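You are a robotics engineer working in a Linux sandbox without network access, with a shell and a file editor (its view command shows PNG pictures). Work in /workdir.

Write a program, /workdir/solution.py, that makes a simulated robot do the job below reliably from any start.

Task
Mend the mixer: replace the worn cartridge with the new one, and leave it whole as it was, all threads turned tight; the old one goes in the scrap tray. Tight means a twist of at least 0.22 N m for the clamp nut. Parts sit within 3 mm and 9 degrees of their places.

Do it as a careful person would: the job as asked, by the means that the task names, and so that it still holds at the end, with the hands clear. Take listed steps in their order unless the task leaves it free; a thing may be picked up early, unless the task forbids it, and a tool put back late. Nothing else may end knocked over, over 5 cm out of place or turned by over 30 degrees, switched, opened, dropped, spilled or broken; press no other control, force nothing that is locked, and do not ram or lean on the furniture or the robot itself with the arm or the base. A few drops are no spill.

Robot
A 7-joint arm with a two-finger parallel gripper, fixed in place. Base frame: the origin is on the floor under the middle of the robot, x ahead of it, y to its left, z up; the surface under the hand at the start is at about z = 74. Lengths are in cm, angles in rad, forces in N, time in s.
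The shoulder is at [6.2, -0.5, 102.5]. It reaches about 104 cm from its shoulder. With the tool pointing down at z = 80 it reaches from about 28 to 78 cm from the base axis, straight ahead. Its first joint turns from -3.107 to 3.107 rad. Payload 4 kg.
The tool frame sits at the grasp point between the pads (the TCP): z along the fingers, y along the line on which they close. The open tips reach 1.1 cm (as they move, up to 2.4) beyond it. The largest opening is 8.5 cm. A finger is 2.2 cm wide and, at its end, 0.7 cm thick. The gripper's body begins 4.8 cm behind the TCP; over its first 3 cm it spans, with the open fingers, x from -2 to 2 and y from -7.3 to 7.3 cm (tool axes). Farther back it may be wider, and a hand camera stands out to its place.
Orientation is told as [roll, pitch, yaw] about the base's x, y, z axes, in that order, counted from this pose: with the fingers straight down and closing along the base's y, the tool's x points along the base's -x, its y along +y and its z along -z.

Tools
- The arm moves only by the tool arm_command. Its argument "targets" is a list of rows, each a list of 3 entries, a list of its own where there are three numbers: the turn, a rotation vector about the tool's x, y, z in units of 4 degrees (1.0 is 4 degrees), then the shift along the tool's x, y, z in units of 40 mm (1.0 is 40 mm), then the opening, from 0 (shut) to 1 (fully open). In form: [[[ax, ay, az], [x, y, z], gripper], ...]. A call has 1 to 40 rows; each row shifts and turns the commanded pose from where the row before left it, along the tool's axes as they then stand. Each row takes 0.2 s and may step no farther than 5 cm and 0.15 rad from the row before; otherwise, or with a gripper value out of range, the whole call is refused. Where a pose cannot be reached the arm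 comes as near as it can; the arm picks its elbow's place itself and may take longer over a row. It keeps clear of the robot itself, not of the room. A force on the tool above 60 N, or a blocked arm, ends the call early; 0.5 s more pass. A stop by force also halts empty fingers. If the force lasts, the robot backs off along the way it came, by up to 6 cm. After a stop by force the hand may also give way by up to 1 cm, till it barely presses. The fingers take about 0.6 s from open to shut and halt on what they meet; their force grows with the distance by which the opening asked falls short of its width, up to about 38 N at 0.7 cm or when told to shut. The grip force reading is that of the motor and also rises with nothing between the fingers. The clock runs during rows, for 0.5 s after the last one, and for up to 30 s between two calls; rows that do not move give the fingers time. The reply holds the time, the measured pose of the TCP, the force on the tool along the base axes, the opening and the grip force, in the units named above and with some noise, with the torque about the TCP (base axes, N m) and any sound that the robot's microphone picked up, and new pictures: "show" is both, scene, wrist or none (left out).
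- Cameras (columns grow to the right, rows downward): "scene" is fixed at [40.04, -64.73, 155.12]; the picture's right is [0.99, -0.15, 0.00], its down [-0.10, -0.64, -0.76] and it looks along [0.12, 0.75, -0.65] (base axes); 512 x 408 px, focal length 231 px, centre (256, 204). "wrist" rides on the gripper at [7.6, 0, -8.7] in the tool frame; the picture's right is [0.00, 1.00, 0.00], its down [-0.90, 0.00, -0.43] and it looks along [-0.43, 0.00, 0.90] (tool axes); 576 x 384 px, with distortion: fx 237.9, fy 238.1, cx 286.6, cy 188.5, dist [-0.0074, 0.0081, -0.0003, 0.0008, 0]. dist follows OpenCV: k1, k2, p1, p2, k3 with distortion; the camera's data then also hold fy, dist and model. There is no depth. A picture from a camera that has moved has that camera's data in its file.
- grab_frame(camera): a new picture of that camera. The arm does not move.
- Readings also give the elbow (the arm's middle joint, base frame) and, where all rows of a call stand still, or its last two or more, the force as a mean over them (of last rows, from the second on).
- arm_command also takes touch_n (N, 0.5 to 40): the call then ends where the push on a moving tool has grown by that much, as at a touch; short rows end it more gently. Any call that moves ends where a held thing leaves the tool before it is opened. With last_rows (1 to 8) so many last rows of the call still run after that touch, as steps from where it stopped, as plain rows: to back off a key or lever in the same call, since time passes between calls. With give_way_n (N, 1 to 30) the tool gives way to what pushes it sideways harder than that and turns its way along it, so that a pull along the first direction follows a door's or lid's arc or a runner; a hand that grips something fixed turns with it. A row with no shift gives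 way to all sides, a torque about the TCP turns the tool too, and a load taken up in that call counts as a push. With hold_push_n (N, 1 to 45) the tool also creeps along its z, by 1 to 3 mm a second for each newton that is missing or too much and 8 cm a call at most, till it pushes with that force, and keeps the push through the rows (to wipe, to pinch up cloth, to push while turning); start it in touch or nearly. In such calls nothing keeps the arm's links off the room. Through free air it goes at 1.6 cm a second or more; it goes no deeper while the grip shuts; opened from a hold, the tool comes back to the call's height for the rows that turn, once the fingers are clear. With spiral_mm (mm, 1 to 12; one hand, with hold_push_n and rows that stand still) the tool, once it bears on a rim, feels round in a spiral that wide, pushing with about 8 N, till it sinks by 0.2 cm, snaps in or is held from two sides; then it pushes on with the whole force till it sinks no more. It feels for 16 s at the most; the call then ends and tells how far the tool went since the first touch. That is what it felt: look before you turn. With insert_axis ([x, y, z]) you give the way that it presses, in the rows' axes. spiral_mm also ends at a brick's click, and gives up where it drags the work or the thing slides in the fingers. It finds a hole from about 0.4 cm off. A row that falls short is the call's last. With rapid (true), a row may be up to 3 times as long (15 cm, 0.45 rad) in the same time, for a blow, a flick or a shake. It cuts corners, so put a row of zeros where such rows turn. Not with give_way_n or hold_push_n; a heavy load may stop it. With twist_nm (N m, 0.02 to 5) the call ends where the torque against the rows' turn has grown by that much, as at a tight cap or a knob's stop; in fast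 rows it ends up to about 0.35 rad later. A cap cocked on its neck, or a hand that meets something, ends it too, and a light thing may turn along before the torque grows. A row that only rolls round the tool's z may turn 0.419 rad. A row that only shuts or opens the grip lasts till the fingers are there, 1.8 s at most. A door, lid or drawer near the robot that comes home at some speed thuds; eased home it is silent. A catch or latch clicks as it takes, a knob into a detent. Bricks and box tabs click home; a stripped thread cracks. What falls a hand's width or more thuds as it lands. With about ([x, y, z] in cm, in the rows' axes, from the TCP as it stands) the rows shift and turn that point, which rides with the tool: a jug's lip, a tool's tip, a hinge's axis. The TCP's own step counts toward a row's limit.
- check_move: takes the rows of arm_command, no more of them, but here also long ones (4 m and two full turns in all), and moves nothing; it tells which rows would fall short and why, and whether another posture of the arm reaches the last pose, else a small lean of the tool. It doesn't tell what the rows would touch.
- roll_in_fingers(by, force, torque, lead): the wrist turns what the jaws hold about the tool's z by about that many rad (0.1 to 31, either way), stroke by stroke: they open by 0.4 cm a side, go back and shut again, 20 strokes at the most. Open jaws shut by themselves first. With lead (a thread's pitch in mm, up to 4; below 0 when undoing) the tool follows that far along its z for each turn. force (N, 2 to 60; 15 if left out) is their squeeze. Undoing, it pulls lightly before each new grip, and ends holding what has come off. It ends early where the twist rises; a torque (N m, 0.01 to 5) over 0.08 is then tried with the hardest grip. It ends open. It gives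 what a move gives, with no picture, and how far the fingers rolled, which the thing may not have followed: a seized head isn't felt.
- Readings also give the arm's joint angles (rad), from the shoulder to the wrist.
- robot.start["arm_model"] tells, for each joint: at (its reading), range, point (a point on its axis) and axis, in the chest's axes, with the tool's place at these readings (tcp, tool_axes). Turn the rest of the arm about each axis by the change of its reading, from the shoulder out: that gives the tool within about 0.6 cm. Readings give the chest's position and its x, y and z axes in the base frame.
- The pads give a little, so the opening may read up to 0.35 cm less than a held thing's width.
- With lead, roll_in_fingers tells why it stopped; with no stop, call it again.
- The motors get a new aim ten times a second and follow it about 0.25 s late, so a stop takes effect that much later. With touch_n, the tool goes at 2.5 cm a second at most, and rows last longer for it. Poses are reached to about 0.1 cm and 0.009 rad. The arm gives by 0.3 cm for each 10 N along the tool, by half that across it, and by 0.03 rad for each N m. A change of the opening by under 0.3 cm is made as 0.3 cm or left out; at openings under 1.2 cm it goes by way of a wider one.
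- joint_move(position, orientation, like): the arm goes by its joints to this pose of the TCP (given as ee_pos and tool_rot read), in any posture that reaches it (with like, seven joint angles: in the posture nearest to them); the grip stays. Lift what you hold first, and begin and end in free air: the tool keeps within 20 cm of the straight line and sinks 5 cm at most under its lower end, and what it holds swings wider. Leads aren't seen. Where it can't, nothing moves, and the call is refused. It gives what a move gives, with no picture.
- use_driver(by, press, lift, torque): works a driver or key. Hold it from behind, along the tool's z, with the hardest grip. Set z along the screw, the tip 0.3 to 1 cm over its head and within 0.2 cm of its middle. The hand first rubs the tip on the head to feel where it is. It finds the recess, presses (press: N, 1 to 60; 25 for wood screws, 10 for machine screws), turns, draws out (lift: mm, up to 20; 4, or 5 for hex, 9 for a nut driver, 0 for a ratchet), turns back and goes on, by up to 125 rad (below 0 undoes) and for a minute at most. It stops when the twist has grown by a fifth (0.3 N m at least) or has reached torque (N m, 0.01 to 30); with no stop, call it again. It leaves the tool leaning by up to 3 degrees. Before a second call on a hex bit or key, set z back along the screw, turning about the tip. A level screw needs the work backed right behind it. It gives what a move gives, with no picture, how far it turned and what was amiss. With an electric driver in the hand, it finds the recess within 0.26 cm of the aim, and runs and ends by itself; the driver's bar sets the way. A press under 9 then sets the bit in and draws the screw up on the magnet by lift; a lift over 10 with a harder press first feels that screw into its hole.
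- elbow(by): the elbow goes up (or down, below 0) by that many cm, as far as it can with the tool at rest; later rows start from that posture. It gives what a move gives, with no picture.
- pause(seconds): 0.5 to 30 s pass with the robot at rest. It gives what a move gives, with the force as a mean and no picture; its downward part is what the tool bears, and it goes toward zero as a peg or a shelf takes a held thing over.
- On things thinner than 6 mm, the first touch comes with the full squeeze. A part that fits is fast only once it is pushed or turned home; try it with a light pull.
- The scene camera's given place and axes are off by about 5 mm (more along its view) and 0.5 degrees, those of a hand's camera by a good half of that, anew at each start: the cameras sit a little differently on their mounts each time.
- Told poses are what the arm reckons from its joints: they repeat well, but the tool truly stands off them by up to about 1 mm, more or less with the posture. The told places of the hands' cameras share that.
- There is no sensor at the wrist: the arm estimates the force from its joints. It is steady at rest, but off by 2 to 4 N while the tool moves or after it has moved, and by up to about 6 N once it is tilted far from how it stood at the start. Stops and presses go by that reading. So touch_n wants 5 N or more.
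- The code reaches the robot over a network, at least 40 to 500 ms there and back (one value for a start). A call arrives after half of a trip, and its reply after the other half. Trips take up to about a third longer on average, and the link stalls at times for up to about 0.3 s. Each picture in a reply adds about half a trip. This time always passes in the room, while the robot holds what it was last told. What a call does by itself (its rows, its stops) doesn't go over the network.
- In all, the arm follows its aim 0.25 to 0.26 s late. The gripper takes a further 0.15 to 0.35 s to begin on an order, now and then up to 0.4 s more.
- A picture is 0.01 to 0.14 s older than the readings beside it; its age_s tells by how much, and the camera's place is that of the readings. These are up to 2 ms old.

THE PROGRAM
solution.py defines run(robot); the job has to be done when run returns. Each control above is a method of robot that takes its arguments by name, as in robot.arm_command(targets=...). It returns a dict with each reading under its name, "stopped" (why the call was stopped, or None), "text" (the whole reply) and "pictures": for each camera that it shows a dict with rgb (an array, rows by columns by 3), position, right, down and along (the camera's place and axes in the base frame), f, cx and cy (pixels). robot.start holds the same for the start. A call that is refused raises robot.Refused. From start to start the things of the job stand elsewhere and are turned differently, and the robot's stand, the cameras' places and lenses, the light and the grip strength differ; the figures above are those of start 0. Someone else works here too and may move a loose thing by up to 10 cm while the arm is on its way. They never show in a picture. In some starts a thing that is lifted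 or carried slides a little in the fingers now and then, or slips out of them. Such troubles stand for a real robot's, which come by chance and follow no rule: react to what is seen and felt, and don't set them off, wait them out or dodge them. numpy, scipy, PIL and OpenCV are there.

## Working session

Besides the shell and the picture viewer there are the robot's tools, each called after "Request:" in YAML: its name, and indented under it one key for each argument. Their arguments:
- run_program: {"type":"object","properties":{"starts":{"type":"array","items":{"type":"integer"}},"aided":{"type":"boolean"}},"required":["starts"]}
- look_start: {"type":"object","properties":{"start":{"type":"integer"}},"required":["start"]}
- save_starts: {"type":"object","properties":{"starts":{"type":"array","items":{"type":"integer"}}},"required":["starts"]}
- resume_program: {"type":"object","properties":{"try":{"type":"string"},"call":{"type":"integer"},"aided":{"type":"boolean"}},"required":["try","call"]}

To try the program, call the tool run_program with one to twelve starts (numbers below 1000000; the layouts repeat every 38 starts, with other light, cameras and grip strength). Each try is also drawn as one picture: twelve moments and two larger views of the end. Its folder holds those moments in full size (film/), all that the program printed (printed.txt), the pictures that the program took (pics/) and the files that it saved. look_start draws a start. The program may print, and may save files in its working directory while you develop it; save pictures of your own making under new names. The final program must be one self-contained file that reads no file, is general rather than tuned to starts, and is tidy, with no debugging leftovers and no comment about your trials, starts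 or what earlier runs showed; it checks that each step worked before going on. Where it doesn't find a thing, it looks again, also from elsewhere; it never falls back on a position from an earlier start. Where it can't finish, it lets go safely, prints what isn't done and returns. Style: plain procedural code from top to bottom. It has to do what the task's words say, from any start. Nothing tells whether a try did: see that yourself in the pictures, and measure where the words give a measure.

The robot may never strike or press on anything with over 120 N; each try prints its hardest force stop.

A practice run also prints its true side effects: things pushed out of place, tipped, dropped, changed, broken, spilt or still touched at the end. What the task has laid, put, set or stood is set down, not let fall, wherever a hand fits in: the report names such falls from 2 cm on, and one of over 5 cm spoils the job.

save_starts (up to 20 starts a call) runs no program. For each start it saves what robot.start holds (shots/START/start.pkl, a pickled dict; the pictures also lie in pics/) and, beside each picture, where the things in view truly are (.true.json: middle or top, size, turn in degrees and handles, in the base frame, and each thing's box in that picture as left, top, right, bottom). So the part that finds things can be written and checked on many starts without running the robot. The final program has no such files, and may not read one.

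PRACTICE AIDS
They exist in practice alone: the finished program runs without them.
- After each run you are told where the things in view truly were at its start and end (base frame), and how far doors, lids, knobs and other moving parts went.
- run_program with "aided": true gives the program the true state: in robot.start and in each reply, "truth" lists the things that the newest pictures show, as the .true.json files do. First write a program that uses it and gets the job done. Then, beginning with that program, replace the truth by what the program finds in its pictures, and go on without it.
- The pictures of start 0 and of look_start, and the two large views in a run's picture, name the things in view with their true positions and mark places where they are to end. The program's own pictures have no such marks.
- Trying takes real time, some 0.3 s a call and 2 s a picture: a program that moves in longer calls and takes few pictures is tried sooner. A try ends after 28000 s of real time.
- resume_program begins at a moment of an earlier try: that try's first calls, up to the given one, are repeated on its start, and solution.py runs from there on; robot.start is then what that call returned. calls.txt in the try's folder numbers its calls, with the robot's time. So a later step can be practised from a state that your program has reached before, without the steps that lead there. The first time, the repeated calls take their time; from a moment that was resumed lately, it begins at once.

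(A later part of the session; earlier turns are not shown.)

```bash
cd /workdir && sed -n 1,420p solution.py
```

```text
"""Mend the mixer: strip it, scrap the worn cartridge, fit the new one and build it up again.

Lengths are in cm and angles in rad. A pose is a 4 x 4 matrix in the base frame. A part's own frame has
its origin in the middle of its foot, z up its axis and x toward the back of the mixer, away from the spout.
"""
from itertools import product
from operator import attrgetter, itemgetter
from types import SimpleNamespace

import cv2
import numpy as np
from numpy.linalg import inv, norm
from scipy.spatial.transform import Rotation

TABLE = 74.0                            # height of the table top
TRAVEL = 19.5                           # tool height over the table at which it and its load clear the mixer
SHOULDER = np.array([6.2, 0.0, 102.5])
UPPER_ARM, FOREARM, HAND = 42.1, 31.4, 31.0
DRAW_BACK = 4.0                         # how far the hand draws back from what it has put down
HEADROOM = 4.0                          # free height under the spout
UP = np.array([0.0, 0.0, 1.0])
NUT_PITCH_MM, NUT_TORQUE = 2, 0.35
MAP_HALF, MAP_CELL = 60, 0.5            # the map of the table round the mixer
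ON_TABLE = (1e-4, 1e-4, 0.1, 0.5, 0.5, 1e-3)    # how far the turn and place of a thing on the table may be off

GREEN, SLATE, PALE, RED, BRASS, BLUE, HOLE, OTHER, UNSEEN = range(9)
# log(red / green) and log(blue / green) of each colour, once the table's green is scaled to grey
HUES = [(GREEN, 0, 0), (SLATE, 0.07, 0.2), (PALE, 0.15, 0.04), (PALE, 0.28, -0.22),
        (RED, 0.7, 0.05), (BRASS, 0.36, -0.8), (BLUE, -0.15, 0.5)]

state = SimpleNamespace()               # the robot, its last reading and what is known of the scene


# ---------------------------------------------------------------- geometry

def rigid(turn=(0, 0, 0), shift=(0, 0, 0)):
    pose = np.eye(4)
    pose[:3, :3] = Rotation.from_rotvec(turn).as_matrix()
    pose[:3, 3] = shift
    return pose


def apply(pose, points):
    return np.asarray(points) @ pose[:3, :3].T + pose[:3, 3]


def shifted(pose, shift):
    pose = pose.copy()
    pose[:3, 3] += shift
    return pose


def unit(vector):
    return np.asarray(vector) / norm(vector)


def level(angle):
    return np.array([np.cos(angle), np.sin(angle), 0])


def heading(pose):
    return np.arctan2(pose[1, 0], pose[0, 0])


def bearing(place):
    return np.arctan2(place[1] - SHOULDER[1], place[0] - SHOULDER[0])


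def reach_of(place):
    return norm((place - SHOULDER)[:2])


def lean_of(tool):
    return np.arccos(min(-tool[2, 2], 1))


def wrap(angle):
    return (angle + np.pi) % (2 * np.pi) - np.pi


def turns(count):
    return np.arange(count) * 2 * np.pi / count


def drum(*profile, y=0.0):
    """Corners of a round body, from pairs of radius and height."""
    a = turns(48)
    return np.vstack([np.column_stack([r * np.cos(a), y + r * np.sin(a), z + 0 * a]) for r, z in profile])


def slab(*sections, y=0.0):
    """Corners of a body along x, from sections of x, half width, bottom and top."""
    return np.array([(x, y + side * half, z) for x, half, *heights in sections
                     for side in (-1, 1) for z in heights])


def raised(shape, height):
    return [(colour, corners + height * UP) for colour, corners in shape]


def corners_of(shape):
    return np.vstack([corners for _, corners in shape])


def resting(shape, up, place, headings):
    """Poses of a shape that lies at a place with its own direction `up` upward, one for each heading."""
    pose = rigid(Rotation.align_vectors([UP], [unit(up)])[0].as_rotvec())
    pose[2, 3] = -apply(pose, corners_of(shape))[:, 2].min()
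    return [rigid(angle * UP, place) @ pose for angle in headings]


# ---------------------------------------------------------------- the things of the job
# A shape is a list of convex pieces, each with its colour.

def cartridge(colour):
    return [(colour, drum((1.75, 0), (1.75, 3.75))), (PALE, drum((1.15, 3.75), (1.15, 5.3))),
            (PALE, slab((0.48, 0.48, 5.3, 7.75), (-0.48, 0.48, 5.3, 7.75))),
            (PALE, slab((1.7, 0.34, 3.2, 3.75), (2.05, 0.34, 3.2, 3.75)))]


LEVER = [(PALE, drum((1.95, 0), (1.95, 2.5), (1.7, 2.75))),
         (PALE, slab((-1.6, 1.35, 2.15, 2.65), (-7.1, 1.05, 2.95, 3.4), (-7.38, 0.75, 2.95, 3.4))),
         (HOLE, slab((0.52, 0.52, -0.01), (-0.52, 0.52, -0.01)))]
DOME = [(PALE, drum((2.74, 0), (2.74, 2.3), (2.6, 3.1), (1.8, 3.27))), (HOLE, drum((1.28, 3.28)))]
RING = [(RED, drum((1.7, 0), (1.7, 0.95))), (HOLE, drum((1.2, 0.96)))]
NUT = [(BRASS, drum((2.35, 0), (2.35, 1.65))), (HOLE, drum((1.2, 1.66)))]
TRAY_FLOOR, PLATE_TOP = 0.4, 0.8
TRAY = [(RED, slab((5.3, 6.3, 0, TRAY_FLOOR), (-5.3, 6.3, 0, TRAY_FLOOR)))]
TRAY += [(RED, slab((5.4 * side, 6.4, 0, 3), (5.1 * side, 6.4, 0, 3))) for side in (-1, 1)]
TRAY += [(RED, slab((5.4, 0.15, 0, 3), (-5.4, 0.15, 0, 3), y=y)) for y in (-6.25, 6.25)]
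PLATE = [(SLATE, slab((5, 5.04, 0, PLATE_TOP), (-6.04, 5.04, 0, PLATE_TOP)))]
PLATE += [(SLATE, slab((1.14, 1.12, 0, 0.37), (-1.14, 1.12, 0, 0.37), y=y)) for y in (-6.1, 6.1)]
PLATE += [(PALE, drum((0.46, 0.6), y=y)) for y in (-6.24, 6.24)]
SPOUT = slab((-2, 1.8, 4.2, 6.8), (-11.7, 1.5, 4.4, 7.6))
BODY = [(OTHER, drum((3.2, 0.8), (2.8, 9.5), (2.2, 10.7))), (OTHER, SPOUT)]
MIXER = PLATE + BODY + [(OTHER, corners) for _, corners in raised(DOME[:1], 9.5) + raised(LEVER[:2], 12.85)]
OPENED_MIXER = PLATE + BODY + [(BRASS, drum((2.32, 11.3))), (RED, drum((1.7, 11.3), (1.7, 12.3))),
                               (PALE, drum((1.2, 12.31))), raised(cartridge(PALE), 7.0)[2]]


def rest(up, across, centre, depth, width, then=None, spins=1, spares=()):
    """A way in which a part lies, and how it is gripped then; all in the part's frame.

    The fingers close along `across` on `centre`, which is `depth` beyond the TCP and `width` wide. The grip
    fits `spins` ways round the part's axis. `then` is turned upward next, on the way to standing upright.
    `spares` are rougher grips, which serve only to move the part aside.
    """
    return SimpleNamespace(up=unit(up), across=unit(across), centre=np.array(centre, float), depth=depth,
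                           width=width, then=then, spins=spins, spares=spares)


def round_rests(height, depth, width):
    middle = (0, 0, height)
    return [rest(UP, (0, 1, 0), middle, depth, width, spins=12),
            rest((1, 0, 0), (0, 1, 0), middle, depth, width, then=(0.4, 0, 0.92)),
            rest(-UP, (0, 1, 0), middle, depth, width, then=(1, 0, 0), spins=12)]


STEM_ANY_WAY = rest(UP, (0, 1, 0), (0, 0, 6.55), 1.3, 1.24, spins=12)       # by its faces or by its corners
CARTRIDGE_RESTS = [rest(UP, (0, 1, 0), (0, 0, 6.55), 1.3, 1.0, spins=4, spares=[STEM_ANY_WAY]),
                   rest((1, 0, 0), (0, 1, 0), (0, 0, 1.9), 1.4, 3.5, then=UP)]
LEVER_RESTS = [rest(UP, (0, 1, 0), (0, 0, 1.4), 1.4, 4.0),
               rest((0.45, 0, 0.89), (0, 1, 0), (0, 0, 1.7), 1.4, 4.0, then=UP),
               rest((-0.08, 0, -1), (1, 0, 0), (0, 0, 0.8), 1.85, 4.0, then=(0, 1, 0))]
LEVER_RESTS += [rest((0.13, side, 0), (0.14, 0, 1), (-4.2, 0, 2.8), 1.3, 0.6, then=(-0.12, 0.45 * side, 0.89))
                for side in (-1, 1)]


def loose(shape, rests, seat=0.0, entry=0.0, top=0.0, straddle=0.0, push=8):
    """A loose thing. The first of its rests is the upright one.

    In the mixer its foot is at the height `seat`, and it starts to bear `entry` above that. It is pressed home
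    with `push` N on its `top`, by the fingertips held `straddle` apart.
    """
    return SimpleNamespace(shape=shape, rests=rests, seat=seat, entry=entry, top=top, straddle=straddle, push=push)


PARTS = {
    'lever': loose(LEVER, LEVER_RESTS, seat=12.85, top=2.75),
    'trim dome': loose(DOME, round_rests(1.5, 1.1, 5.5), seat=9.5, entry=0.1, top=3.27, straddle=2.8, push=40),
    'limit ring': loose(RING, round_rests(0.55, 2.0, 3.4)[:2], seat=11.3, top=0.95, straddle=2.7),
    'clamp nut': loose(NUT, round_rests(0.85, 1.65, 4.75), seat=9.6, entry=0.6, top=1.65, straddle=3.0),
    'worn cartridge': loose(cartridge(PALE), CARTRIDGE_RESTS, seat=7.0, top=7.75),
    'new cartridge': loose(cartridge(BLUE), CARTRIDGE_RESTS, seat=7.0, entry=2.7, top=7.75, push=30),
    'scrap tray': loose(TRAY, [rest(UP, (0, 1, 0), (0, 0, 0), 0, 0)]),
}


# ---------------------------------------------------------------- pictures

def prepared(picture, fingers=True):
    """A picture with its camera's pose, a colour class for each pixel and tones for finding edges."""
    rgb = picture['rgb'].astype(np.float32)
    smooth = cv2.GaussianBlur(rgb, (0, 0), 0.7)
    red, green, blue = np.moveaxis(smooth, 2, 0)
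    greenish = (green > 1.02 * red) & (green > 1.08 * blue) & (green > 50)
    table = np.median(smooth[greenish], axis=0) if greenish.any() else np.float32([100, 100, 100])
    light = np.log(smooth / table + 0.04)
    redness, blueness = light[..., 0] - light[..., 1], light[..., 2] - light[..., 1]
    nearest = np.argmin([1.7 * (redness - r) ** 2 + (blueness - b) ** 2 for _, r, b in HUES], axis=0)
    colours = np.uint8([hue[0] for hue in HUES])[nearest]
    colours[(colours == SLATE) & (light[..., 1] > 0)] = PALE
    colours[(colours == PALE) & (cv2.dilate(np.uint8(colours == RED), np.ones((5, 5))) > 0)] = GREEN    # blurred edges
    if fingers:
        colours[228:] = UNSEEN          # they fill the lower part of the hand camera's view
    pose = np.eye(4)
    pose[:3] = np.column_stack([picture[key] for key in ('right', 'down', 'along', 'position')])
    tones = rgb * (130 / table[1]) @ np.float32([[0.35, 1.5, 0], [0.45, -1.5, -1], [0.2, 0, 1]])
    return dict(picture, pose=pose, colours=colours, tones=tones, hidden=np.zeros_like(colours))


def eye_of(view):
    return (view['pose'] @ state.camera)[:3, 3]


def in_front(view, points):
    return apply(inv(view['pose']), points)[:, 2].min() > 1


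def project(view, points):
    """Pixels of points in the base frame."""
    seen = apply(inv(view['pose'] @ state.camera), points)
    x, y = np.moveaxis(seen[..., :2] / np.maximum(seen[..., 2:], 0.01), -1, 0)
    k1, k2, p1, p2, k3 = view.get('dist', np.zeros(5))
    r2 = np.minimum(x * x + y * y, 4)
    swell = 1 + r2 * (k1 + r2 * (k2 + r2 * k3))
    x, y = (x * swell + 2 * p1 * x * y + p2 * (r2 + 2 * x * x),
            y * swell + 2 * p2 * x * y + p1 * (r2 + 2 * y * y))
    return np.stack([view['f'] * x + view['cx'], view.get('fy', view['f']) * y + view['cy']], axis=-1)


def sample(image, pixels, outside=0, how=cv2.INTER_NEAREST):
    pixels = np.clip(pixels, -9, 9999).astype(np.float32)
    return cv2.remap(image, pixels, None, how, borderValue=outside)


def table_grid(centre, half, cell):
    steps = np.arange(-round(half / cell), round(half / cell) + 1) * cell
    x, y = np.meshgrid(centre[0] + steps, centre[1] + steps)
    return np.dstack([x, y, TABLE + 0 * x])


def fill(image, pixels, value):
    """Fills the convex hull of some pixels and gives the hull's corners by their numbers."""
    hull = cv2.convexHull(pixels.astype(np.float32), returnPoints=False)[:, 0]
    cv2.fillConvexPoly(image, np.round(np.clip(pixels[hull], -9999, 9999) * 16).astype(np.int32), value, shift=4)
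    return hull


def far_to_near(shape, pose, eye):
    """The pieces in the order of painting. A round hole shows from both ends of the part."""
    eye = apply(inv(pose), eye)
    end_on = abs(unit(eye)[2]) > 0.85
    return sorted(shape, key=lambda piece: 0 if end_on and piece[0] == HOLE and len(piece[1]) > 4
                  else -norm(piece[1].mean(axis=0) - eye))


def match(view, shape, poses, radius, cell=0.2):
    """Slides each pose over the table, up to `radius`, and gives (score, pose) where the colours agree best."""
    eye, corners = eye_of(view), corners_of(shape)

    def shadow(points):
        return (eye + (points - eye) * (eye[2] - TABLE) / (eye[2] - points[:, 2:]))[:, :2]

    shadows = shadow(np.vstack([apply(pose, corners) for pose in poses]))
    centre = (shadows.min(axis=0) + shadows.max(axis=0)) / 2
    half, reach = round((abs(shadows - centre).max() + 1.5) / cell), round(radius / cell)
    seen = sample(view['colours'], project(view, table_grid(centre, (half + reach) * cell, cell)), UNSEEN)
    best = -1, poses[0]
    for pose in poses:
        pieces = far_to_near(shape, pose, eye)
        label = np.zeros((2 * half + 1, 2 * half + 1), np.uint8)
        for number, (_, points) in enumerate(pieces, 1):
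            fill(label, (shadow(apply(pose, points)) - centre) / cell + half, number)
        gap = cv2.distanceTransform(np.uint8(label == 0), cv2.DIST_L2, 3) * cell
        areas = [(GREEN, (gap > 0.2) & (gap < 1.2))]
        areas += [(colour, label == number) for number, (colour, _) in enumerate(pieces, 1) if colour < HOLE]
        stamps = {}
        for colour, area in areas:
            stamps[colour] = stamps.get(colour, 0) + np.float32(area / np.sqrt(max(area.sum(), 1)))
        scores = np.prod([cv2.matchTemplate(np.float32(seen == colour), stamp, cv2.TM_CCORR) / max(stamp.sum(), 1e-6)
                          for colour, stamp in stamps.items()], axis=0)
        _, score, _, spot = cv2.minMaxLoc(cv2.GaussianBlur(scores, (0, 0), 0.7))
        if score > best[0]:
            nearer = (eye[2] - apply(pose, corners)[:, 2].mean()) / (eye[2] - TABLE)
            best = score, shifted(pose, [*(np.subtract(spot, reach) * cell * nearer), 0])
    return best


def outline(view, shape, pose):
    """Points on the edges that a shape shows in a view (in its own frame), and their normals in the picture."""
    pieces = far_to_near(shape, pose, eye_of(view))
    label = np.zeros(view['colours'].shape, np.uint8)
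    found = []
    for number, (_, corners) in enumerate(pieces, 1):
        pixels = project(view, apply(pose, corners))
        hull = fill(label, pixels, number)
        hull = np.append(hull, hull[0])
        length = np.append(0, np.cumsum(norm(np.diff(pixels[hull], axis=0), axis=1)))
        along = np.arange(0, min(length[-1], 1500), 1.5)
        points = np.column_stack([np.interp(along, length, values) for values in corners[hull].T])
        side = np.diff(pixels[hull], axis=0)[np.searchsorted(length, along, 'right') - 1]
        found.append((points, side[:, ::-1] * [1, -1] / norm(side, axis=1, keepdims=True), number + 0 * along))
    points, normals, own = (np.concatenate(values) for values in zip(*found))
    own, pixels = own.astype(int), project(view, apply(pose, points))
    inside, outside = (sample(label, (pixels + step * normals)[None], 255)[0] for step in (-1.5, 1.5))
    colours = np.full(256, GREEN)
    colours[1:len(pieces) + 1] = [colour for colour, _ in pieces]
    shown = (inside == own) & (outside < own) & (colours[outside] != colours[own]) & (colours[own] != OTHER)
    shown &= sample(view['hidden'], pixels[None])[0] == 0
    return points[shown], normals[shown]


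def edge_slopes(view, pixels, normals):
    """How sharply the picture changes across edge points."""
    ahead, behind = (sample(view['tones'], pixels + step * normals[:, None], 0, cv2.INTER_CUBIC) for step in (1, -1))
    return norm(ahead - behind, axis=2)


def nearest_edges(view, pixels, normals, reach, slide):
    """For points of an outline, the nearest edge in the picture and a weight for its clearness.

    With `slide`, the outline as a whole is first slid by up to so many pixels to where it fits best.
    """
    if slide:
        shifts = np.mgrid[-slide:slide + 1, -slide:slide + 1].reshape(2, -1).T
        fits = np.minimum(edge_slopes(view, pixels[:, None] + shifts, normals), 50).sum(axis=0)
        pixels = pixels + shifts[fits.argmax()]
    steps = np.arange(-reach - 0.25, reach + 0.3, 0.25)
    slopes = edge_slopes(view, pixels[:, None] + normals[:, None] * steps[:, None], normals)
    before, here, after, steps = slopes[:, :-2], slopes[:, 1:-1], slopes[:, 2:], steps[1:-1]
    merit = np.where((here >= before) & (here > after), np.sqrt(here) * np.exp(-0.5 * (steps / reach) ** 2), 0)
    peak = np.arange(len(pixels)), merit.argmax(axis=1)
    bend = np.maximum(2 * here[peak] - before[peak] - after[peak], 1e-3)
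    offsets = steps[peak[1]] + np.clip(0.125 * (after[peak] - before[peak]) / bend, -0.2, 0.2)
    return pixels + offsets[:, None] * normals, np.clip((here[peak] - 4) / 20, 0, 1) * (merit[peak] > 0)


def fit(views, shape, pose, spread, slide=0, calibrate=False):
    """Moves a shape till its outline lies on the edges in the views; gives the share that does, and the pose.

    `spread` is how far the pose may be off: turns about and shifts along the base's x, y and z.
    With `calibrate`, the camera's error on its mount is fitted too and kept.
    """
    spread, camera = np.append(spread, [0.004] * 3 + [0.3] * 3 if calibrate else []), state.camera

    def posed(guess):
        change = guess * spread
        if calibrate:
            state.camera = camera @ rigid(change[6:9], change[9:])
        return rigid(change[:3], pose[:3, 3] + change[3:6]) @ shifted(pose, -pose[:3, 3])

    def misses(guess):
        moved = posed(guess)
        return np.concatenate([((project(view, apply(moved, points)) - edges) * normals).sum(axis=1)
                               for view, points, normals, edges, _ in found])

    guess = np.zeros(len(spread))
    for reach in (3.5, 2.5, 2, 1.5, 1.5):
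        moved, found = posed(guess), []
        for view in views:
            points, normals = outline(view, shape, moved)
            if len(points):
                pixels = project(view, apply(moved, points))
                found.append((view, points, normals, *nearest_edges(view, pixels, normals, reach, slide)))
        if not found:
            return 0, pose
        miss, clearness = misses(guess), np.concatenate([entry[-1] for entry in found])
        slopes = np.column_stack([misses(guess + 1e-3 * step) - miss for step in np.eye(len(guess))]) / 1e-3
        step, weights, slide = 0 * guess, clearness / 4, 0
        for _ in range(8):
            step = -np.linalg.solve(slopes.T @ (slopes * weights[:, None]) + np.eye(len(guess)),
                                    slopes.T @ (weights * miss) + guess)
            weights = clearness / 4 / (1 + ((miss + slopes @ step) / (0.35 * reach)) ** 2) ** 2
        guess = guess + step
    return np.mean(clearness * (abs(misses(guess)) < 1)), posed(guess)


# ---------------------------------------------------------------- the arm

class Setback(Exception):
    """A step has not worked, and may be tried again."""


def hand_at(position, yaw, pitch=0.0, roll=0.0):
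    tool = rigid(shift=position)
    tool[:3, :3] = Rotation.from_euler('xyz', [roll, pitch, yaw]).as_matrix() * [-1, 1, -1]
    return tool


def coordinates(tool, twist=0.0):
    """Position, yaw, pitch and roll of a tool pose, the yaw unwound to suit that twist of the last joint."""
    roll, pitch, yaw = Rotation.from_matrix(tool[:3, :3] * [-1, 1, -1]).as_euler('xyz')
    middle = bearing(tool[:3, 3]) + np.pi + twist
    return np.array([*tool[:3, 3], middle + wrap(yaw - middle), pitch, roll])


def measured():
    return hand_at(state.reading['ee_pos'], *state.reading['tool_rot'][::-1])


def turn_of(pose):
    return Rotation.from_matrix(pose[:3, :3]).as_rotvec()


def note(reply, aim=None):
    """Keeps a reply, and the estimate of the commanded pose, from which the next rows will count."""
    state.reading, state.aim = reply, aim
    if aim is None or reply['stopped'] or norm(reply['ee_pos'] - aim[:3, 3]) > 0.2:
        state.aim = measured()
    else:
        error = inv(aim) @ measured()
        state.aim = aim @ rigid(0.35 * turn_of(error), 0.35 * error[:3, 3])
    return reply['stopped']


def command(steps, aim, **options):
    """Sends steps of the tool, and gives the reason if they were stopped. Notices a load that slips out."""
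    rows = [[list(np.degrees(turn_of(step)) / 4), list(step[:3, 3] / 4), state.opening / 8.5] for step in steps]
    stopped = note(state.robot.arm_command(targets=rows, **options), aim)
```

```bash
cd /workdir && sed -n 420,800p solution.py
```

```text
    stopped = note(state.robot.arm_command(targets=rows, **options), aim)
    load = state.load
    if load and ('left the tool' in (stopped or '') or state.reading['width'] < 0.7 * load.width):
        state.load = None
        note(state.robot.pause(seconds=3))
        if state.reading['width'] > 0.2:        # the fingers have caught it again, or shut on the stem above it
            set_down(load.width)
        raise Setback(f'the {load.name} has slipped')
    return stopped


def move(tool, step=3.0, **guard):
    """Goes straight to a pose; with a guard, tells whether that has stopped the tool on the way."""
    for _ in range(6):
        start, end = coordinates(state.aim, state.reading['joint angles'][6]), coordinates(tool)
        if abs(wrap(end[3] - start[3])) < 0.05:
            end[3] = start[3] + wrap(end[3] - start[3])
        count = int(max(norm((end - start)[:3]) / step, norm((end - start)[3:]) / 0.14)) + 1
        poses = [hand_at(point[:3], *point[3:]) for point in np.linspace(start, end, count + 1)[:41]]
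        stopped = command([inv(a) @ b for a, b in zip(poses, poses[1:])], poses[-1], **guard)
        if stopped and 'left the tool' not in stopped:
            if guard:
                return True
            raise Setback(f'the arm was stopped: {stopped}')
        if not stopped and count <= 40 and norm((state.aim - tool)[:3, 3]) < 0.5:
            return False
    raise Setback('the arm does not get to its aim')


def stay(rows, **options):
    return command([np.eye(4)] * rows, state.aim, **options)


def aloft(tool):
    return shifted(tool, max(0, TABLE + TRAVEL - tool[2, 3]) * UP)


def drawn_back(tool, by=DRAW_BACK):
    return shifted(tool, -by * tool[:3, 2])


def strain(tool):
    """How awkward a pose of the tool is for the arm; infinite if it can't take it, draw back and rise from it."""
    wrists = np.array([tool, drawn_back(tool), aloft(tool)])[:, :3, 3] - HAND * tool[:3, 2] - SHOULDER
    span, out = norm(wrists, axis=1), norm(wrists[:, :2], axis=1)
    if out.min() < 24 or span.max() > UPPER_ARM + FOREARM - 0.5:
        return np.inf
    at_wrist = np.arccos((span ** 2 + FOREARM ** 2 - UPPER_ARM ** 2) / (2 * span * FOREARM))
    slope = np.arcsin(wrists[:, 2] / span) - at_wrist           # of the forearm, with the elbow up
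    x, y, z = (np.column_stack([wrists[:, :2] * (np.cos(slope) / out)[:, None], np.sin(slope)]) @ tool[:3, :3]).T
    yaw = wrap(heading(tool) - bearing(tool[:3, 3]))
    twist, bend = max(abs(yaw), *abs(yaw + wrap(np.arctan2(y, x) - yaw))), np.arccos(z)
    return twist ** 2 / 4 + lean_of(tool) ** 2 if twist < 2.7 and bend.min() > 0.3 and bend.max() < 1.92 else np.inf


def within_reach(tool):
    """A pose, drawn toward the shoulder as far as the arm needs."""
    while strain(tool) == np.inf and reach_of(tool[:3, 3]) > 55:
        tool = shifted(tool, -0.5 * level(bearing(tool[:3, 3])))
    return tool


def upright(tool):
    """A pose at travel height over this one, with the hand hanging straight down."""
    return within_reach(hand_at(aloft(tool)[:3, 3], coordinates(tool)[3]))


def travel(tool, opening=None):
    """Rises to travel height, and goes over a pose at that height. On the way the hand hangs straight down."""
    if state.aim[2, 3] < TABLE + TRAVEL - 0.3:
        move(aloft(state.aim), step=2)
    if opening is not None:
        state.opening = opening
    for end in (state.aim, tool):
        if lean_of(end) > 0.35:
            move(upright(end))
    move(aloft(tool))


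def height_over(tool):
    return state.reading['ee_pos'][2] - tool[2, 3]


def lower(tool, beyond=0.0):
    """Feels its way down to a pose, or a little beyond it; gives how far above the pose it has stopped."""
    if height_over(tool) > 5:
        move(shifted(tool, 4 * UP), step=0.5, touch_n=10)
    move(shifted(tool, -beyond * UP), step=0.25, touch_n=6)
    return height_over(tool)


def fingertips(opening):
    """How far the fingertips reach beyond the TCP."""
    return np.interp(opening, [0, 4, 5.5, 8.5], [2.4, 2.3, 2.06, 1.1])


def clearing(width):
    """The opening with which the fingers pass over a thing."""
    return width + 2.4


def grasp(name, tool, pose, width, up):
    """Lowers the hand onto a part, shuts it and checks the width. `up` is the way the part is to be put down."""
    state.failed.append(tool)
    if lower(tool) > 0.5:
        raise Setback(f'the fingers meet something on the way down to the {name}')
    error = (inv(measured()) @ tool)[:3, 3] * [1, 0, 1]         # across the jaws, the part centres itself
    state.opening = 0
    stay(2)
    if not -0.3 < state.reading['width'] - width < 0.17:
        let_go(width)
        raise Setback(f'the fingers have missed the {name}')
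    state.load = SimpleNamespace(name=name, held=shifted(inv(tool) @ pose, error), up=up, met=0,
                                 width=min(width, state.reading['width']))
    state.failed.pop()
    state.poses.pop(name, None)
    state.handled.add(name)


def let_go(width):
    state.load, state.opening = None, clearing(width)
    stay(2)


def set_down(width):
    """Lowers what is in the fingers onto whatever is under it, and lets it go."""
    state.load = None
    move(shifted(state.aim, (TABLE - state.aim[2, 3]) * UP), step=0.25, touch_n=6)
    let_go(width)


# ---------------------------------------------------------------- the map of the table, and plans

def things():
    """Name, shape and pose of all that stands on the table."""
    stack = [(OTHER, corners) for name, high in state.mounted.items()
             for _, corners in raised(PARTS[name].shape, PARTS[name].seat + high)]
    others = [(name, PARTS[name].shape, pose) for name, pose in state.poses.items()]
    return [('mixer', PLATE + BODY + stack, state.mixer)] + others


def seat_of(name):
    return shifted(state.mixer, PARTS[name].seat * UP)


def middle_of(name, pose):
    return apply(pose, corners_of(PARTS[name].shape)).mean(axis=0)


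def cells(points):
    return (points[..., :2] - state.mixer[:2, 3] + MAP_HALF) / MAP_CELL


def read_map(grid, points):
    columns, rows = np.clip(np.round(cells(points)).astype(int), 0, len(grid) - 1).T
    return grid[rows, columns]


def distances(mask):
    """How far each cell of a mask is from its edge, in cells."""
    return cv2.distanceTransform(np.uint8(mask), cv2.DIST_L2, 5)


def height_map(without=None, below=np.inf):
    """How high things stand on each cell, leaving out one of them and all that only begins above a height.

    What has never shown as bare table is taken to rise steeply.
    """
    solids = [(name, apply(pose, corners)) for name, shape, pose in things() for _, corners in shape]
    known = np.uint8(state.bare)
    for _, points in solids:
        fill(known, cells(points), 1)
    heights = np.clip(2 * (distances(known == 0) * MAP_CELL - 0.7), 0, 27)
    for name, points in sorted(solids, key=lambda solid: solid[1][:, 2].max()):
        if name != without and points[:, 2].min() < TABLE + below:
            fill(heights, cells(points), float(points[:, 2].max() - TABLE))
    return cv2.dilate(heights, np.ones((3, 3)))


def tray_margin(points):
    """How far inside the tray's walls a point is, or the outermost of several."""
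    if 'scrap tray' not in state.poses:
        return -np.inf
    return np.min([5.1, 6.1] - abs(apply(inv(state.poses['scrap tray']), points)[..., :2]))


def grounded(place):
    """The point under a place on the table, the tray's floor or the mixer's plate."""
    on_plate = max(abs(apply(inv(state.mixer), place)[:2] + [0.5, 0])) < 5
    return np.array([place[0], place[1], TABLE + PLATE_TOP * on_plate + TRAY_FLOOR * (tray_margin(place) > 0)])


def under_spout(name, pose):
    x, y, _ = apply(inv(state.mixer) @ pose, corners_of(PARTS[name].shape)).T
    return y.min() < 1.8 and y.max() > -1.8 and x.min() < -2 and x.max() > -12


def hand_points(width):
    """Points on the hand, in the tool's frame, as it closes on or opens from that width."""
    half = clearing(width) / 2
    sections = [(z, 1.1, width / 2, half + 0.7) for z in (fingertips(width), 1.2, 0.4, -0.4)]
    sections += [(-1.3, 1.1, half, half + 1.5), (-2.1, 1.25, half, half + 2.2), (-3, 1.4, half, half + 3),
                 (-3.9, 1.7, half, half + 3.5), (-4.8, 2, 0, 5.6 + 0.4 * half), (-6.3, 2, 0, 7), (-7.8, 2, 0, 7.3)]
    fingers = [(x, side * y, z) for z, wide, inner, outer in sections for side in (-1, 1)
               for x in (-wide, 0, wide) for y in np.linspace(inner, outer, 4)]
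    camera = list(product((5, 7.6, 10.3), (-2.5, 0, 2.5), (-7.6, -11)))
    wrist = drum((4, -7.8), (4.6, -12), (4.6, -17), (4.8, -22), (4.8, -28))[::3]
    return np.vstack([fingers, camera, wrist])


def clearance(tool, hand, heights):
    points = apply(tool, hand)
    return np.min(points[:, 2] - TABLE - read_map(heights, points), initial=np.inf)


def grips(way, pose, tilts, heights):
    """The poses of the tool that grip a part, each with the part's pose as that grip sees it."""
    centre, tips = apply(pose, way.centre), hand_points(way.width)[:24]
    for spin, flip, tilt in product(turns(way.spins), (0, np.pi), tilts):
        spun = pose @ rigid(spin * UP)
        across = spun[:3, :3] @ way.across
        tool = drawn_back(hand_at(centre, np.arctan2(-across[0], across[1]) + flip, tilt), way.depth)
        tool = shifted(tool, max(0, 0.2 - clearance(tool, tips, heights)) * UP)
        deep_enough = apply(tool, tips)[:, 2].min() < centre[2] - 0.25
        if deep_enough and all(norm(tool - failed) > 0.3 for failed in state.failed):
            yield tool, pose if way.then is None else spun


def on_table(name, up):
    """Poses in which a part can be put down with room round it, each with a cost."""
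    shape, room = PARTS[name].shape, distances(height_map(name) == 0) * MAP_CELL
    spots = table_grid(state.mixer[:3, 3], 42, 3).reshape(-1, 3)
    costs = norm(spots - state.mixer[:3, 3], axis=1) / 20 - np.minimum(read_map(room, spots), 10) / 3 \
        + np.maximum(abs(norm((spots - SHOULDER)[:, :2], axis=1) - 54) - 10, 0) / 5
    goals = []
    for spot in np.argsort(costs)[:40]:
        for turn, pose in enumerate(resting(shape, up, spots[spot], heading(state.mixer) + turns(12))):
            if read_map(room, apply(pose, corners_of(shape))).min() > 2.5:
                goals.append((costs[spot] - costs.min() + 0.4 * (turn > 0), pose))
    return goals


def in_tray(name, up):
    """Poses in which a part can be put into the scrap tray, each with a cost."""
    shape, middle = PARTS[name].shape, state.poses['scrap tray'][:3, 3]
    poses = [pose for spot in table_grid(middle, 4, 1).reshape(-1, 3)
             for pose in resting(shape, up, grounded(spot), heading(state.mixer) + turns(12))]
    margins = [tray_margin(apply(pose, corners_of(shape))) for pose in poses]
    widest = max(margins)
    return [(widest - margin, pose) for margin, pose in zip(margins, poses) if margin > 1]


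def best_goal(goals, held, hand, heights):
    """(cost, pose) of the goal that is easiest to get to with a part held like this; the cost may be infinite."""
    tools = [pose @ inv(held) for _, pose in goals]
    costs = [cost + strain(tool) for (cost, _), tool in zip(goals, tools)]
    for index in np.argsort(costs):
        if heights is None or all(clearance(drawn_back(tools[index], by), hand, heights) > 0.05
                                  for by in (0, DRAW_BACK / 2, DRAW_BACK)):
            return costs[index], goals[index][1]
    return np.inf, None


def plan(name, way, pose, goals, mounting=False):
    """The easiest grip on a part that can take it to one of the goals, or None."""
    if under_spout(name, pose):
        return None
    tilts = [0] if mounting else np.radians([0, 12, -12, 24, -24, 35, -35, 45, -45, 55, -55])
    hand, heights = hand_points(way.width), height_map(name)
    least, best = np.inf, None
    for tool, seen in sorted(grips(way, pose, tilts, heights), key=lambda grip: strain(grip[0])):
        if strain(tool) < least and clearance(tool, hand, heights) > 0.05:
            cost, goal = best_goal(goals, inv(tool) @ seen, hand, None if mounting else heights)
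            if strain(tool) + cost < least:
                least, best = strain(tool) + cost, SimpleNamespace(tool=tool, width=way.width, pose=seen, goal=goal)
    return best


def plan_onward(name, way, pose):
    """The plan that takes a part to where it belongs, or turns it toward upright first; or None."""
    if name == 'worn cartridge':
        return plan(name, way, pose, in_tray(name, way.up))
    if way.then is not None:
        return plan(name, way, pose, on_table(name, way.then))
    return plan(name, way, pose, [(0, seat_of(name))], mounting=True)


def plan_shift(name, way, pose):
    """The plan that takes a part, as it lies, to a place and heading from which it can go onward; or None."""
    for grip in (way, *way.spares):
        goals = on_table(name, way.up)
        while choice := plan(name, grip, pose, goals):
            if plan_onward(name, way, choice.goal):
                return choice
            goals = [(cost, goal) for cost, goal in goals if norm((goal - choice.goal) / [1, 1, 1, 15]) > 0.6]
    return None


def plan_draw(name, way, pose):
    """A leaning grip on a part, and a pose outside from which the hand can slide in low and out again; or None."""
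    hand, heights, floors = hand_points(way.width), height_map(name), height_map(name, HEADROOM)
    tools = [tool for tool, _ in grips(way, pose, np.radians([24, -24, 35, -35, 45, -45, 55, -55]), floors)]
    for length, tool in product((4, 6, 8), sorted(tools, key=strain)):
        out, low = -length * unit(tool[:3, 2] * [1, 1, 0]), apply(tool, hand)[:, 2] < TABLE + HEADROOM
        path = [shifted(tool, share * out) for share in np.linspace(0, 1, length + 1)]
        if (max(map(strain, path)) < np.inf and not under_spout(name, shifted(pose, 0.8 * out))
                and clearance(path[-1], hand, heights) > 0.05
                and all(min(clearance(tool, hand[low], floors), clearance(tool, hand[~low], heights)) > 0.05
                        for tool in path)):
            return path
    return None


def plan_push(name, pose):
    """The tool's poses for a push with the shut fingers that gives a part most room, or None."""
    points, hand, heights = apply(pose, corners_of(PARTS[name].shape)), hand_points(0), height_map(name)
    middle, room = points.mean(axis=0), distances(heights == 0)
    for toward in sorted(map(level, turns(12)), key=lambda toward: -read_map(room, points + 5 * toward).min()):
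        behind = max((middle - points) @ toward) + 2
        for tilt, yaw in product((0, 0.35, -0.35), turns(12)):
            tool = drawn_back(hand_at([*middle[:2], TABLE + 0.6], yaw, tilt), fingertips(0))
            path = [shifted(tool, along * toward) for along in np.linspace(-behind, 3, 5)]
            if all(strain(tool) < np.inf and clearance(tool, hand, heights) > 0.05 for tool in path):
                return path
    return None
# ---------------------------------------------------------------- looking for things

def snap():
    view = prepared(state.robot.grab_frame(camera='wrist')['pictures']['wrist'])
    return view


def map_colours(view):
    return sample(view['colours'], project(view, table_grid(state.mixer[:3, 3], MAP_HALF, MAP_CELL)), UNSEEN)


def note_bare(view):
    state.bare |= cv2.morphologyEx(np.uint8(map_colours(view) == GREEN), cv2.MORPH_OPEN, np.ones((3, 3))) > 0


def look(name):
    """A view in which all known things but this one, and all that is much larger than a part, count as table."""
    view = snap()
    note_bare(view)
    colours, known = view['colours'], things()
    spout = apply(state.mixer, SPOUT)
    if in_front(view, spout):
        fill(view['hidden'], project(view, spout), 1)
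    if state.load:
        known.append((None, PARTS[state.load.name].shape, measured() @ state.load.held))
    for colour, points in [(colour, apply(pose, corners)) for other, shape, pose in known if other != name
                           for colour, corners in shape]:
        if in_front(view, points):
            area = np.zeros_like(colours)
            fill(area, project(view, points), 1)
            area = cv2.dilate(area, np.ones((5, 5))) > 0
            colours[area & (colours == colour if colour in (SLATE, RED) else colours != UNSEEN)] = GREEN
    radius = 4.5 * view['f'] / (eye_of(view)[2] - TABLE)
    bulk = distances(distances(~np.isin(colours, (GREEN, RED))) < radius) < radius + 3
    colours[bulk & (colours != GREEN)] = UNSEEN
    return view


def look_from(name, place, height, yaw, pitch=0.0):
    """Looks from over a place, or from as near to it as reach and room allow."""
    tool, heights = within_reach(hand_at([place[0], place[1], TABLE + height], yaw, pitch)), height_map()
    while reach_of(tool[:3, 3]) > 40 and clearance(tool, hand_points(6), heights) < 0.5:
        tool = shifted(tool, -level(bearing(place)))
    travel(tool, 8.5)
    return look(name)


def identify(views, name, place, axis):
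    """How a part lies that is near a place in the views: its way, its pose and the merit of the fit.

    A part that was laid on its side with its axis along `axis` is taken not to have swapped ends.
    """
    part, sights = PARTS[name], []
    for way in part.rests:
        headings, pose = heading(state.mixer) + turns(1 if way.spins == 12 else 36), rigid(shift=place)
        for radius, cell in ((7, 0.25), (1, 0.1)):
```

```bash
cd /workdir && sed -n 800,1175p solution.py
```

```text
        for radius, cell in ((7, 0.25), (1, 0.1)):
            poses = [pose for pose in resting(part.shape, way.up, grounded(pose[:3, 3]), headings)
                     if pose[:2, 2] @ axis > -0.6]
            _, pose = max((match(view, part.shape, poses, radius, cell) for view in views), key=itemgetter(0))
        share, pose = fit(views, part.shape, pose, ON_TABLE, slide=9 * under_spout(name, pose))
        colour = np.mean([max(0, match(view, part.shape, [pose], 0.1, 0.1)[0]) for view in views])
        sights.append(SimpleNamespace(way=way, pose=pose, merit=share * np.sqrt(colour), views=views))
    return max(sights, key=attrgetter('merit'))


def inspect(name, place, axis):
    """Looks at a place from straight above and from one side, and again if the part is off the middle."""
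    for _ in range(3):
        out = bearing(place)
        side = 1.5 * np.sign(out - bearing(state.mixer[:3, 3]))
        views = [look_from(name, place - 7.6 * level(out), TRAVEL, out + np.pi),
                 look_from(name, place, TRAVEL, out + np.pi + side)]
        sight = identify(views, name, place, axis)
        middle = middle_of(name, sight.pose)
        if sight.merit < 0.1 or norm((middle - place)[:2]) < 3:
            break
        place = middle
    return sight


def likely_places(name, last):
    """Where a part was last, the patches of its colour in one wide view after another, and under the spout."""
    if last is not None:
        yield middle_of(name, last)
    grid = table_grid(state.mixer[:3, 3], MAP_HALF, MAP_CELL)
    for swing, out in ((0, 50), (0, 36), (-0.45, 50), (0.45, 50), (0, 62), (-0.8, 40), (0.8, 40)):
        toward = bearing(state.mixer[:3, 3]) + swing
        view = look_from(name, SHOULDER + out * level(toward), 34, toward + np.pi, 0.2)
        count, _, sizes, middles = cv2.connectedComponentsWithStats(
            np.uint8(map_colours(view) == PARTS[name].shape[0][0]))
        for patch in sorted(range(1, count), key=lambda patch: -sizes[patch, 4])[:3]:
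            place = grid[round(middles[patch, 1]), round(middles[patch, 0])]
            if sizes[patch, 4] * MAP_CELL ** 2 > 3 and 22 < reach_of(place) < 90:
                yield place + (eye_of(view) - place) * 1.5 / (eye_of(view) - place)[2]
    yield apply(state.mixer, (-9.5, 0, 0))


def find(name):
    """Looks for a part on the table until it shows plainly; gives the best sight of it, or None."""
    last, tried, best = state.poses.pop(name, None), [], SimpleNamespace(merit=0)
    for place in likely_places(name, last):
        if all(norm((place - other)[:2]) > 3 for other in tried):
            tried.append(place)
            sight = inspect(name, place, np.zeros(2) if last is None else last[:2, 2])
            best = max(best, sight, key=attrgetter('merit'))
            if best.merit > 0.5:
                break
    if best.merit < 0.3:
        return None
    state.poses[name] = best.pose
    return best


def survey_mixer(shape, stations):
    """Fits the mixer's pose and the camera's place on its mount to views from several sides."""
    views = []
    for turn, height, back in stations:
        yaw = bearing(state.mixer[:3, 3]) + np.pi + turn
        move(within_reach(hand_at(state.mixer[:3, 3] + back * level(yaw) + height * UP, yaw)))
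        views.append(snap())
    _, pose = fit(views, shape, state.mixer, ON_TABLE, slide=7, calibrate=True)
    share, state.mixer = fit(views, shape, pose, ON_TABLE, calibrate=True)
    return share, views


def find_mixer():
    """Looks for the mixer's base plate from high up, beginning where the first pictures show the red tray."""
    pictures = state.robot.start['pictures']
    firsts = [prepared(pictures['scene'], fingers=False), prepared(pictures['wrist'])]
    disc = drum((5.7, 0), (5.7, 1))
    _, tray = max((match(view, [(RED, disc)], [rigid(shift=(40, 0, TABLE))], 110, 1) for view in firsts),
                  key=itemgetter(0))
    for swing in (0.2, -0.3, 0.7, -0.8, 1.2):
        toward = bearing(tray[:3, 3]) + swing
        tool = hand_at([*(SHOULDER + 48 * level(toward))[:2], TABLE + 35], toward + np.pi, 0.3)
        try:
            note(state.robot.joint_move(position=list(tool[:3, 3]), orientation=[0, 0.3, wrap(toward + np.pi)],
                                        like=[toward, 0.4, 0, 1.3, 0, 1.3, 0]))
        except state.robot.Refused:
            move(tool)
        views = [snap()]
        score, pose = match(views[0], [(SLATE, disc)], [rigid(shift=(*eye_of(views[0])[:2], TABLE))], 45, 0.5)
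        for height, least in ((30, 0.1), (22, 0.15)):
            toward, out = bearing(pose[:3, 3]), reach_of(pose[:3, 3])
            if score > least and 35 < out < 80:
                move(hand_at([*(SHOULDER + min(out - 7.6, 62) * level(toward))[:2], TABLE + height], toward + np.pi))
                views.append(snap())
                score, pose = match(views[-1], MIXER, resting(MIXER, UP, pose[:3, 3], turns(72)), 7, 0.25)
        if score < 0.25 or len(views) < 3:
            continue
        state.mixer = pose
        share, near = survey_mixer(MIXER, [(0, 20, 7.6), (1.6, 20, 7.6), (1.6, 19, 0), (0, 19, 0),
                                           (-1.6, 19, 0), (-1.6, 20, 7.6)])
        if share > 0.25:
            state.bare = np.zeros(map_colours(views[0]).shape, bool)
            for view in views + near:
                note_bare(view)
            return True
        state.camera = np.eye(4)
    raise Setback('the mixer is not in sight')


# ---------------------------------------------------------------- handling the parts

def pick_up(name, sight, choice):
    """Grips a part on the table as planned, after one more look from close by."""
    shape, tool, pose = PARTS[name].shape, choice.tool, choice.pose
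    travel(tool, clearing(choice.width))
    move(shifted(tool, 7 * UP), step=0.5, touch_n=10)
    view = snap()
    share, _ = fit([view], shape, pose, ON_TABLE)
    if share < 0.45 * sight.merit:
        raise Setback(f'the {name} is no longer where it was')
    _, better = fit(sight.views + [view], shape, pose, ON_TABLE)
    grasp(name, better @ inv(pose) @ tool, better, choice.width, choice.goal[2, :3])


def put_down(goal):
    """Sets the load down in a pose, if a last look shows that the place is still as it was."""
    load = state.load
    shape, tool = PARTS[load.name].shape, goal @ inv(load.held)
    footprint = np.zeros(state.bare.shape, np.uint8)
    fill(footprint, cells(apply(goal, corners_of(shape))), 1)
    near = distances(footprint == 0) * MAP_CELL < 2.5
    travel(upright(tool))
    if tray_margin(goal[:3, 3]) > 0:
        before = state.poses['scrap tray']
        _, now = match(look('scrap tray'), TRAY, [before], 12)
        if norm((now - before)[:3, 3]) > 1.5:
            raise Setback('the scrap tray has been moved')
    elif np.sum(near & ~np.isin(map_colours(look('')), (GREEN, UNSEEN))) * MAP_CELL ** 2 > 4:
        state.bare[near] = False
        raise Setback(f'something lies where the {load.name} was to go')
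    move(aloft(tool))
    high = lower(tool, beyond=0.8)
    if high > 2.5 and abs(high - load.met) > 0.3:       # the same height at two places is a load that hangs low
        state.bare[near], load.met = False, high
        raise Setback(f'the {load.name} meets something on the way down')
    state.poses[load.name] = goal
    let_go(load.width)
    move(drawn_back(state.aim), step=0.5, touch_n=12)


def park(goals=None):
    """Puts the load on one of these goals, or else wherever the table has room."""
    load = state.load
    for choice in (goals or [], on_table(load.name, load.up)):
        cost, goal = best_goal(choice, load.held, hand_points(load.width), height_map())
        if cost < np.inf:
            return put_down(goal)
    raise Setback(f'there is no room for the {load.name}')


def roll_nut(angle, **options):
    return note(state.robot.roll_in_fingers(by=angle, force=30, lead=float(np.sign(angle)) * NUT_PITCH_MM, **options))


def run_nut(direction):
    """Rolls the nut along its thread until the roll stops; gives why it has, and how far the fingers rolled."""
    rolled = 0
    for _ in range(4):
        stopped = roll_nut(30 * direction, torque=NUT_TORQUE)
        rolled += state.reading['fingers rolled']
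        if stopped:
            break
    return stopped or '', rolled


def unscrew(tight):
    """Breaks the gripped nut loose, runs it up its thread and grips it again."""
    load, state.load = state.load, None
    if tight:
        roll_nut(-3)
    run_nut(-1)
    stay(2)
    state.load = load


def take_off(name):
    """Takes a part off the mixer. The arm pulls harder with the hand leaning, which is used on a part that sticks."""
    way, high, nut = PARTS[name].rests[0], state.mounted.pop(name), name == 'clamp nut'
    pose, lean = shifted(seat_of(name), high * UP), 0.6 if name in state.stuck and not nut else 0
    tool = hand_at(apply(pose, way.centre) + 0.8 * lean * UP, heading(state.mixer) + np.pi, lean)
    tool = drawn_back(tool, way.depth)
    travel(tool, clearing(way.width))
    grasp(name, tool, pose, way.width, UP)
    if nut:
        unscrew(tight=high < 0.5)
    if move(aloft(state.aim), step=0.25, touch_n=12 if nut else 40):
        state.stuck.add(name)
        let_go(way.width)
        raise Setback(f'the {name} has not come off')


def feel_top(name, push=0):
    """Feels for a part on the mixer with the fingertips, and presses it if asked; notes how high it sits."""
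    part = PARTS[name]
    tool = hand_at(seat_of(name)[:3, 3] + (part.top + fingertips(part.straddle)) * UP, heading(state.mixer) + np.pi)
    travel(tool, part.straddle)
    stay(4)
    if lower(tool, beyond=0.6) < 0.8 and push:
        stay(8, hold_push_n=push)
    high = height_over(tool)
    if high > -0.25:
        state.mounted[name] = high if high > 0.25 else 0
    move(aloft(state.aim), step=1)


def mount(name):
    """Puts the part that is in the hand into its place in the mixer."""
    part, load = PARTS[name], state.load
    tool = seat_of(name) @ inv(load.held)
    travel(tool)
    high = lower(tool, beyond=0.6)
    if high > part.entry + 0.3:
        stay(10, hold_push_n=10, spiral_mm=4)
    if height_over(tool) > part.entry + 0.3:
        raise Setback(f'the {name} does not go in')
    if name == 'new cartridge':
        stay(15, hold_push_n=35)
    if name == 'clamp nut':
        state.load = None
        stopped, rolled = run_nut(1)
        let_go(load.width)
        if 'torque asked for' not in stopped or rolled < 12:
            raise Setback('the clamp nut has not run down tight')
    let_go(load.width)
    move(aloft(state.aim), step=1)
    feel_top(name, part.push)
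    if state.mounted.get(name) != 0:
        raise Setback(f'the {name} does not sit in its place')


# ---------------------------------------------------------------- the job
# Each step gives True when it is done, and may be called again after it has done a part of its work.

def lay_out(name):
    """Has a part lying on the table or in the tray, off the mixer if it is there; gives how it lies."""
    if name in state.handled - {*state.mounted, *state.poses}:
        feel_top(name)                  # a part that is lost may have stayed on the mixer
    if name in state.mounted:
        take_off(name)
        park(in_tray(name, UP) if name == 'worn cartridge' else None)
    sight = find(name)
    if not sight:
        raise Setback(f'the {name} is not in sight')
    return sight


def move_aside(name, sight):
    """Takes a part to where the hand has room for it, if it can be gripped where it is; tells whether it has."""
    choice = plan_shift(name, sight.way, sight.pose)
    if choice:
        pick_up(name, sight, choice)
        put_down(choice.goal)
    return bool(choice)


def make_room(name, sight):
    """Moves a part aside; failing that, draws or pushes it out along the table, or moves a neighbour aside."""
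    if move_aside(name, sight):
        return
    neighbours = [other for other, pose in state.poses.items()
                  if other != name and tray_margin(pose[:3, 3]) < 0 and norm((pose - sight.pose)[:3, 3]) < 10]
    if under_spout(name, sight.pose) and (path := plan_draw(name, sight.way, sight.pose)):
        travel(path[-1], clearing(sight.way.width))
        if lower(path[-1]) < 0.5:
            move(path[0], step=0.3, touch_n=10)
            state.opening = 0
            stay(2)
            move(path[-1], step=0.3, touch_n=15)
            let_go(sight.way.width)
    elif path := plan_push(name, sight.pose):
        travel(path[0], 0)
        if lower(path[0]) < 0.5:
            move(path[-1], step=0.3, touch_n=10)
    elif not any(move_aside(other, lay_out(other)) for other in neighbours):
        raise Setback(f'the hand cannot get at the {name}')


def scrap(name):
    """Takes a part to the scrap tray; it is done when it is seen in there."""
    lay_out('scrap tray')
    sight = lay_out(name)
    if tray_margin(middle_of(name, sight.pose)) > 1.5:
        return True
    if choice := plan_onward(name, sight.way, sight.pose):
        pick_up(name, sight, choice)
        put_down(choice.goal)
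    else:
        make_room(name, sight)
    return False


def install(name):
    """Fits a part into the mixer, after standing it up or making room round it where that is needed."""
    sight = lay_out(name)
    choice = plan_onward(name, sight.way, sight.pose)
    if not choice:
        make_room(name, sight)
        return False
    pick_up(name, sight, choice)
    if sight.way.then is not None:
        put_down(choice.goal)
        return False
    mount(name)
    return True


def measure_opened_mixer():
    """Measures the mixer's axis more finely, on the nut and the stem, once they show."""
    travel(hand_at(state.mixer[:3, 3], heading(state.mixer) + np.pi), 8.5)
    share, _ = survey_mixer(OPENED_MIXER, [(0, 18, 7.6), (0, 17, 0), (1.6, 17, 0), (1.6, 18, 7.6), (2.4, 17, 0),
                                           (0, 19, 0), (-1.6, 17, 0), (-1.6, 18, 7.6), (-2.4, 17, 0)])
    return share > 0.3


def persist(step, *names):
    """Calls a step until it is done; whatever is still in the hand after a setback is put down first."""
    for _ in range(10):
        try:
            if state.load:
                park()
            if step(*names):
                return True
        except (Setback, state.robot.Refused) as setback:
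            print(f'Setback: {setback}.')
    return False


def withdraw():
    """Sets down what is still held, and takes the hand up and away."""
    if state.load:
        set_down(state.load.width)
    toward = bearing(state.aim[:3, 3])
    travel(hand_at([*(SHOULDER + 42 * level(toward))[:2], TABLE + 32], toward + np.pi), 8.5)


def run(robot):
    stack = ['lever', 'trim dome', 'limit ring', 'clamp nut', 'worn cartridge']
    state.robot, state.opening, state.load = robot, 8.5, None
    state.camera = np.eye(4)                    # how the hand camera sits off its given place
    state.poses = {}                            # where the loose things on the table are
    state.mounted = dict.fromkeys(stack, 0)     # how high over its seat each part on the mixer sits
    state.handled = set(stack)                  # the parts that can have got onto the mixer
    state.stuck = set()                         # the parts that have resisted a pull
    state.failed = []                           # the grips that have not worked
    note(robot.start)
    steps = [('find the mixer', find_mixer),
             ('find the scrap tray', lay_out, 'scrap tray'),
             ('find the new cartridge', lay_out, 'new cartridge'),
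             ('take off the lever', lay_out, 'lever'),
             ('take off the trim dome', lay_out, 'trim dome'),
             ('measure the opened mixer', measure_opened_mixer),
             ('take off the limit ring', lay_out, 'limit ring'),
             ('unscrew the clamp nut', lay_out, 'clamp nut'),
             ('scrap the worn cartridge', scrap, 'worn cartridge'),
             ('fit the new cartridge', install, 'new cartridge'),
             ('screw the clamp nut tight', install, 'clamp nut'),
             ('fit the limit ring', install, 'limit ring'),
             ('fit the trim dome', install, 'trim dome'),
             ('fit the lever', install, 'lever')]
    while steps and persist(*steps[0][1:]):
        steps.pop(0)
    try:
        withdraw()
    except (Setback, robot.Refused) as setback:
        print(f'The hand may not be clear: {setback}.')
    print(f'Not done: {", ".join(step[0] for step in steps)}.' if steps else 'The mixer is mended.')
```

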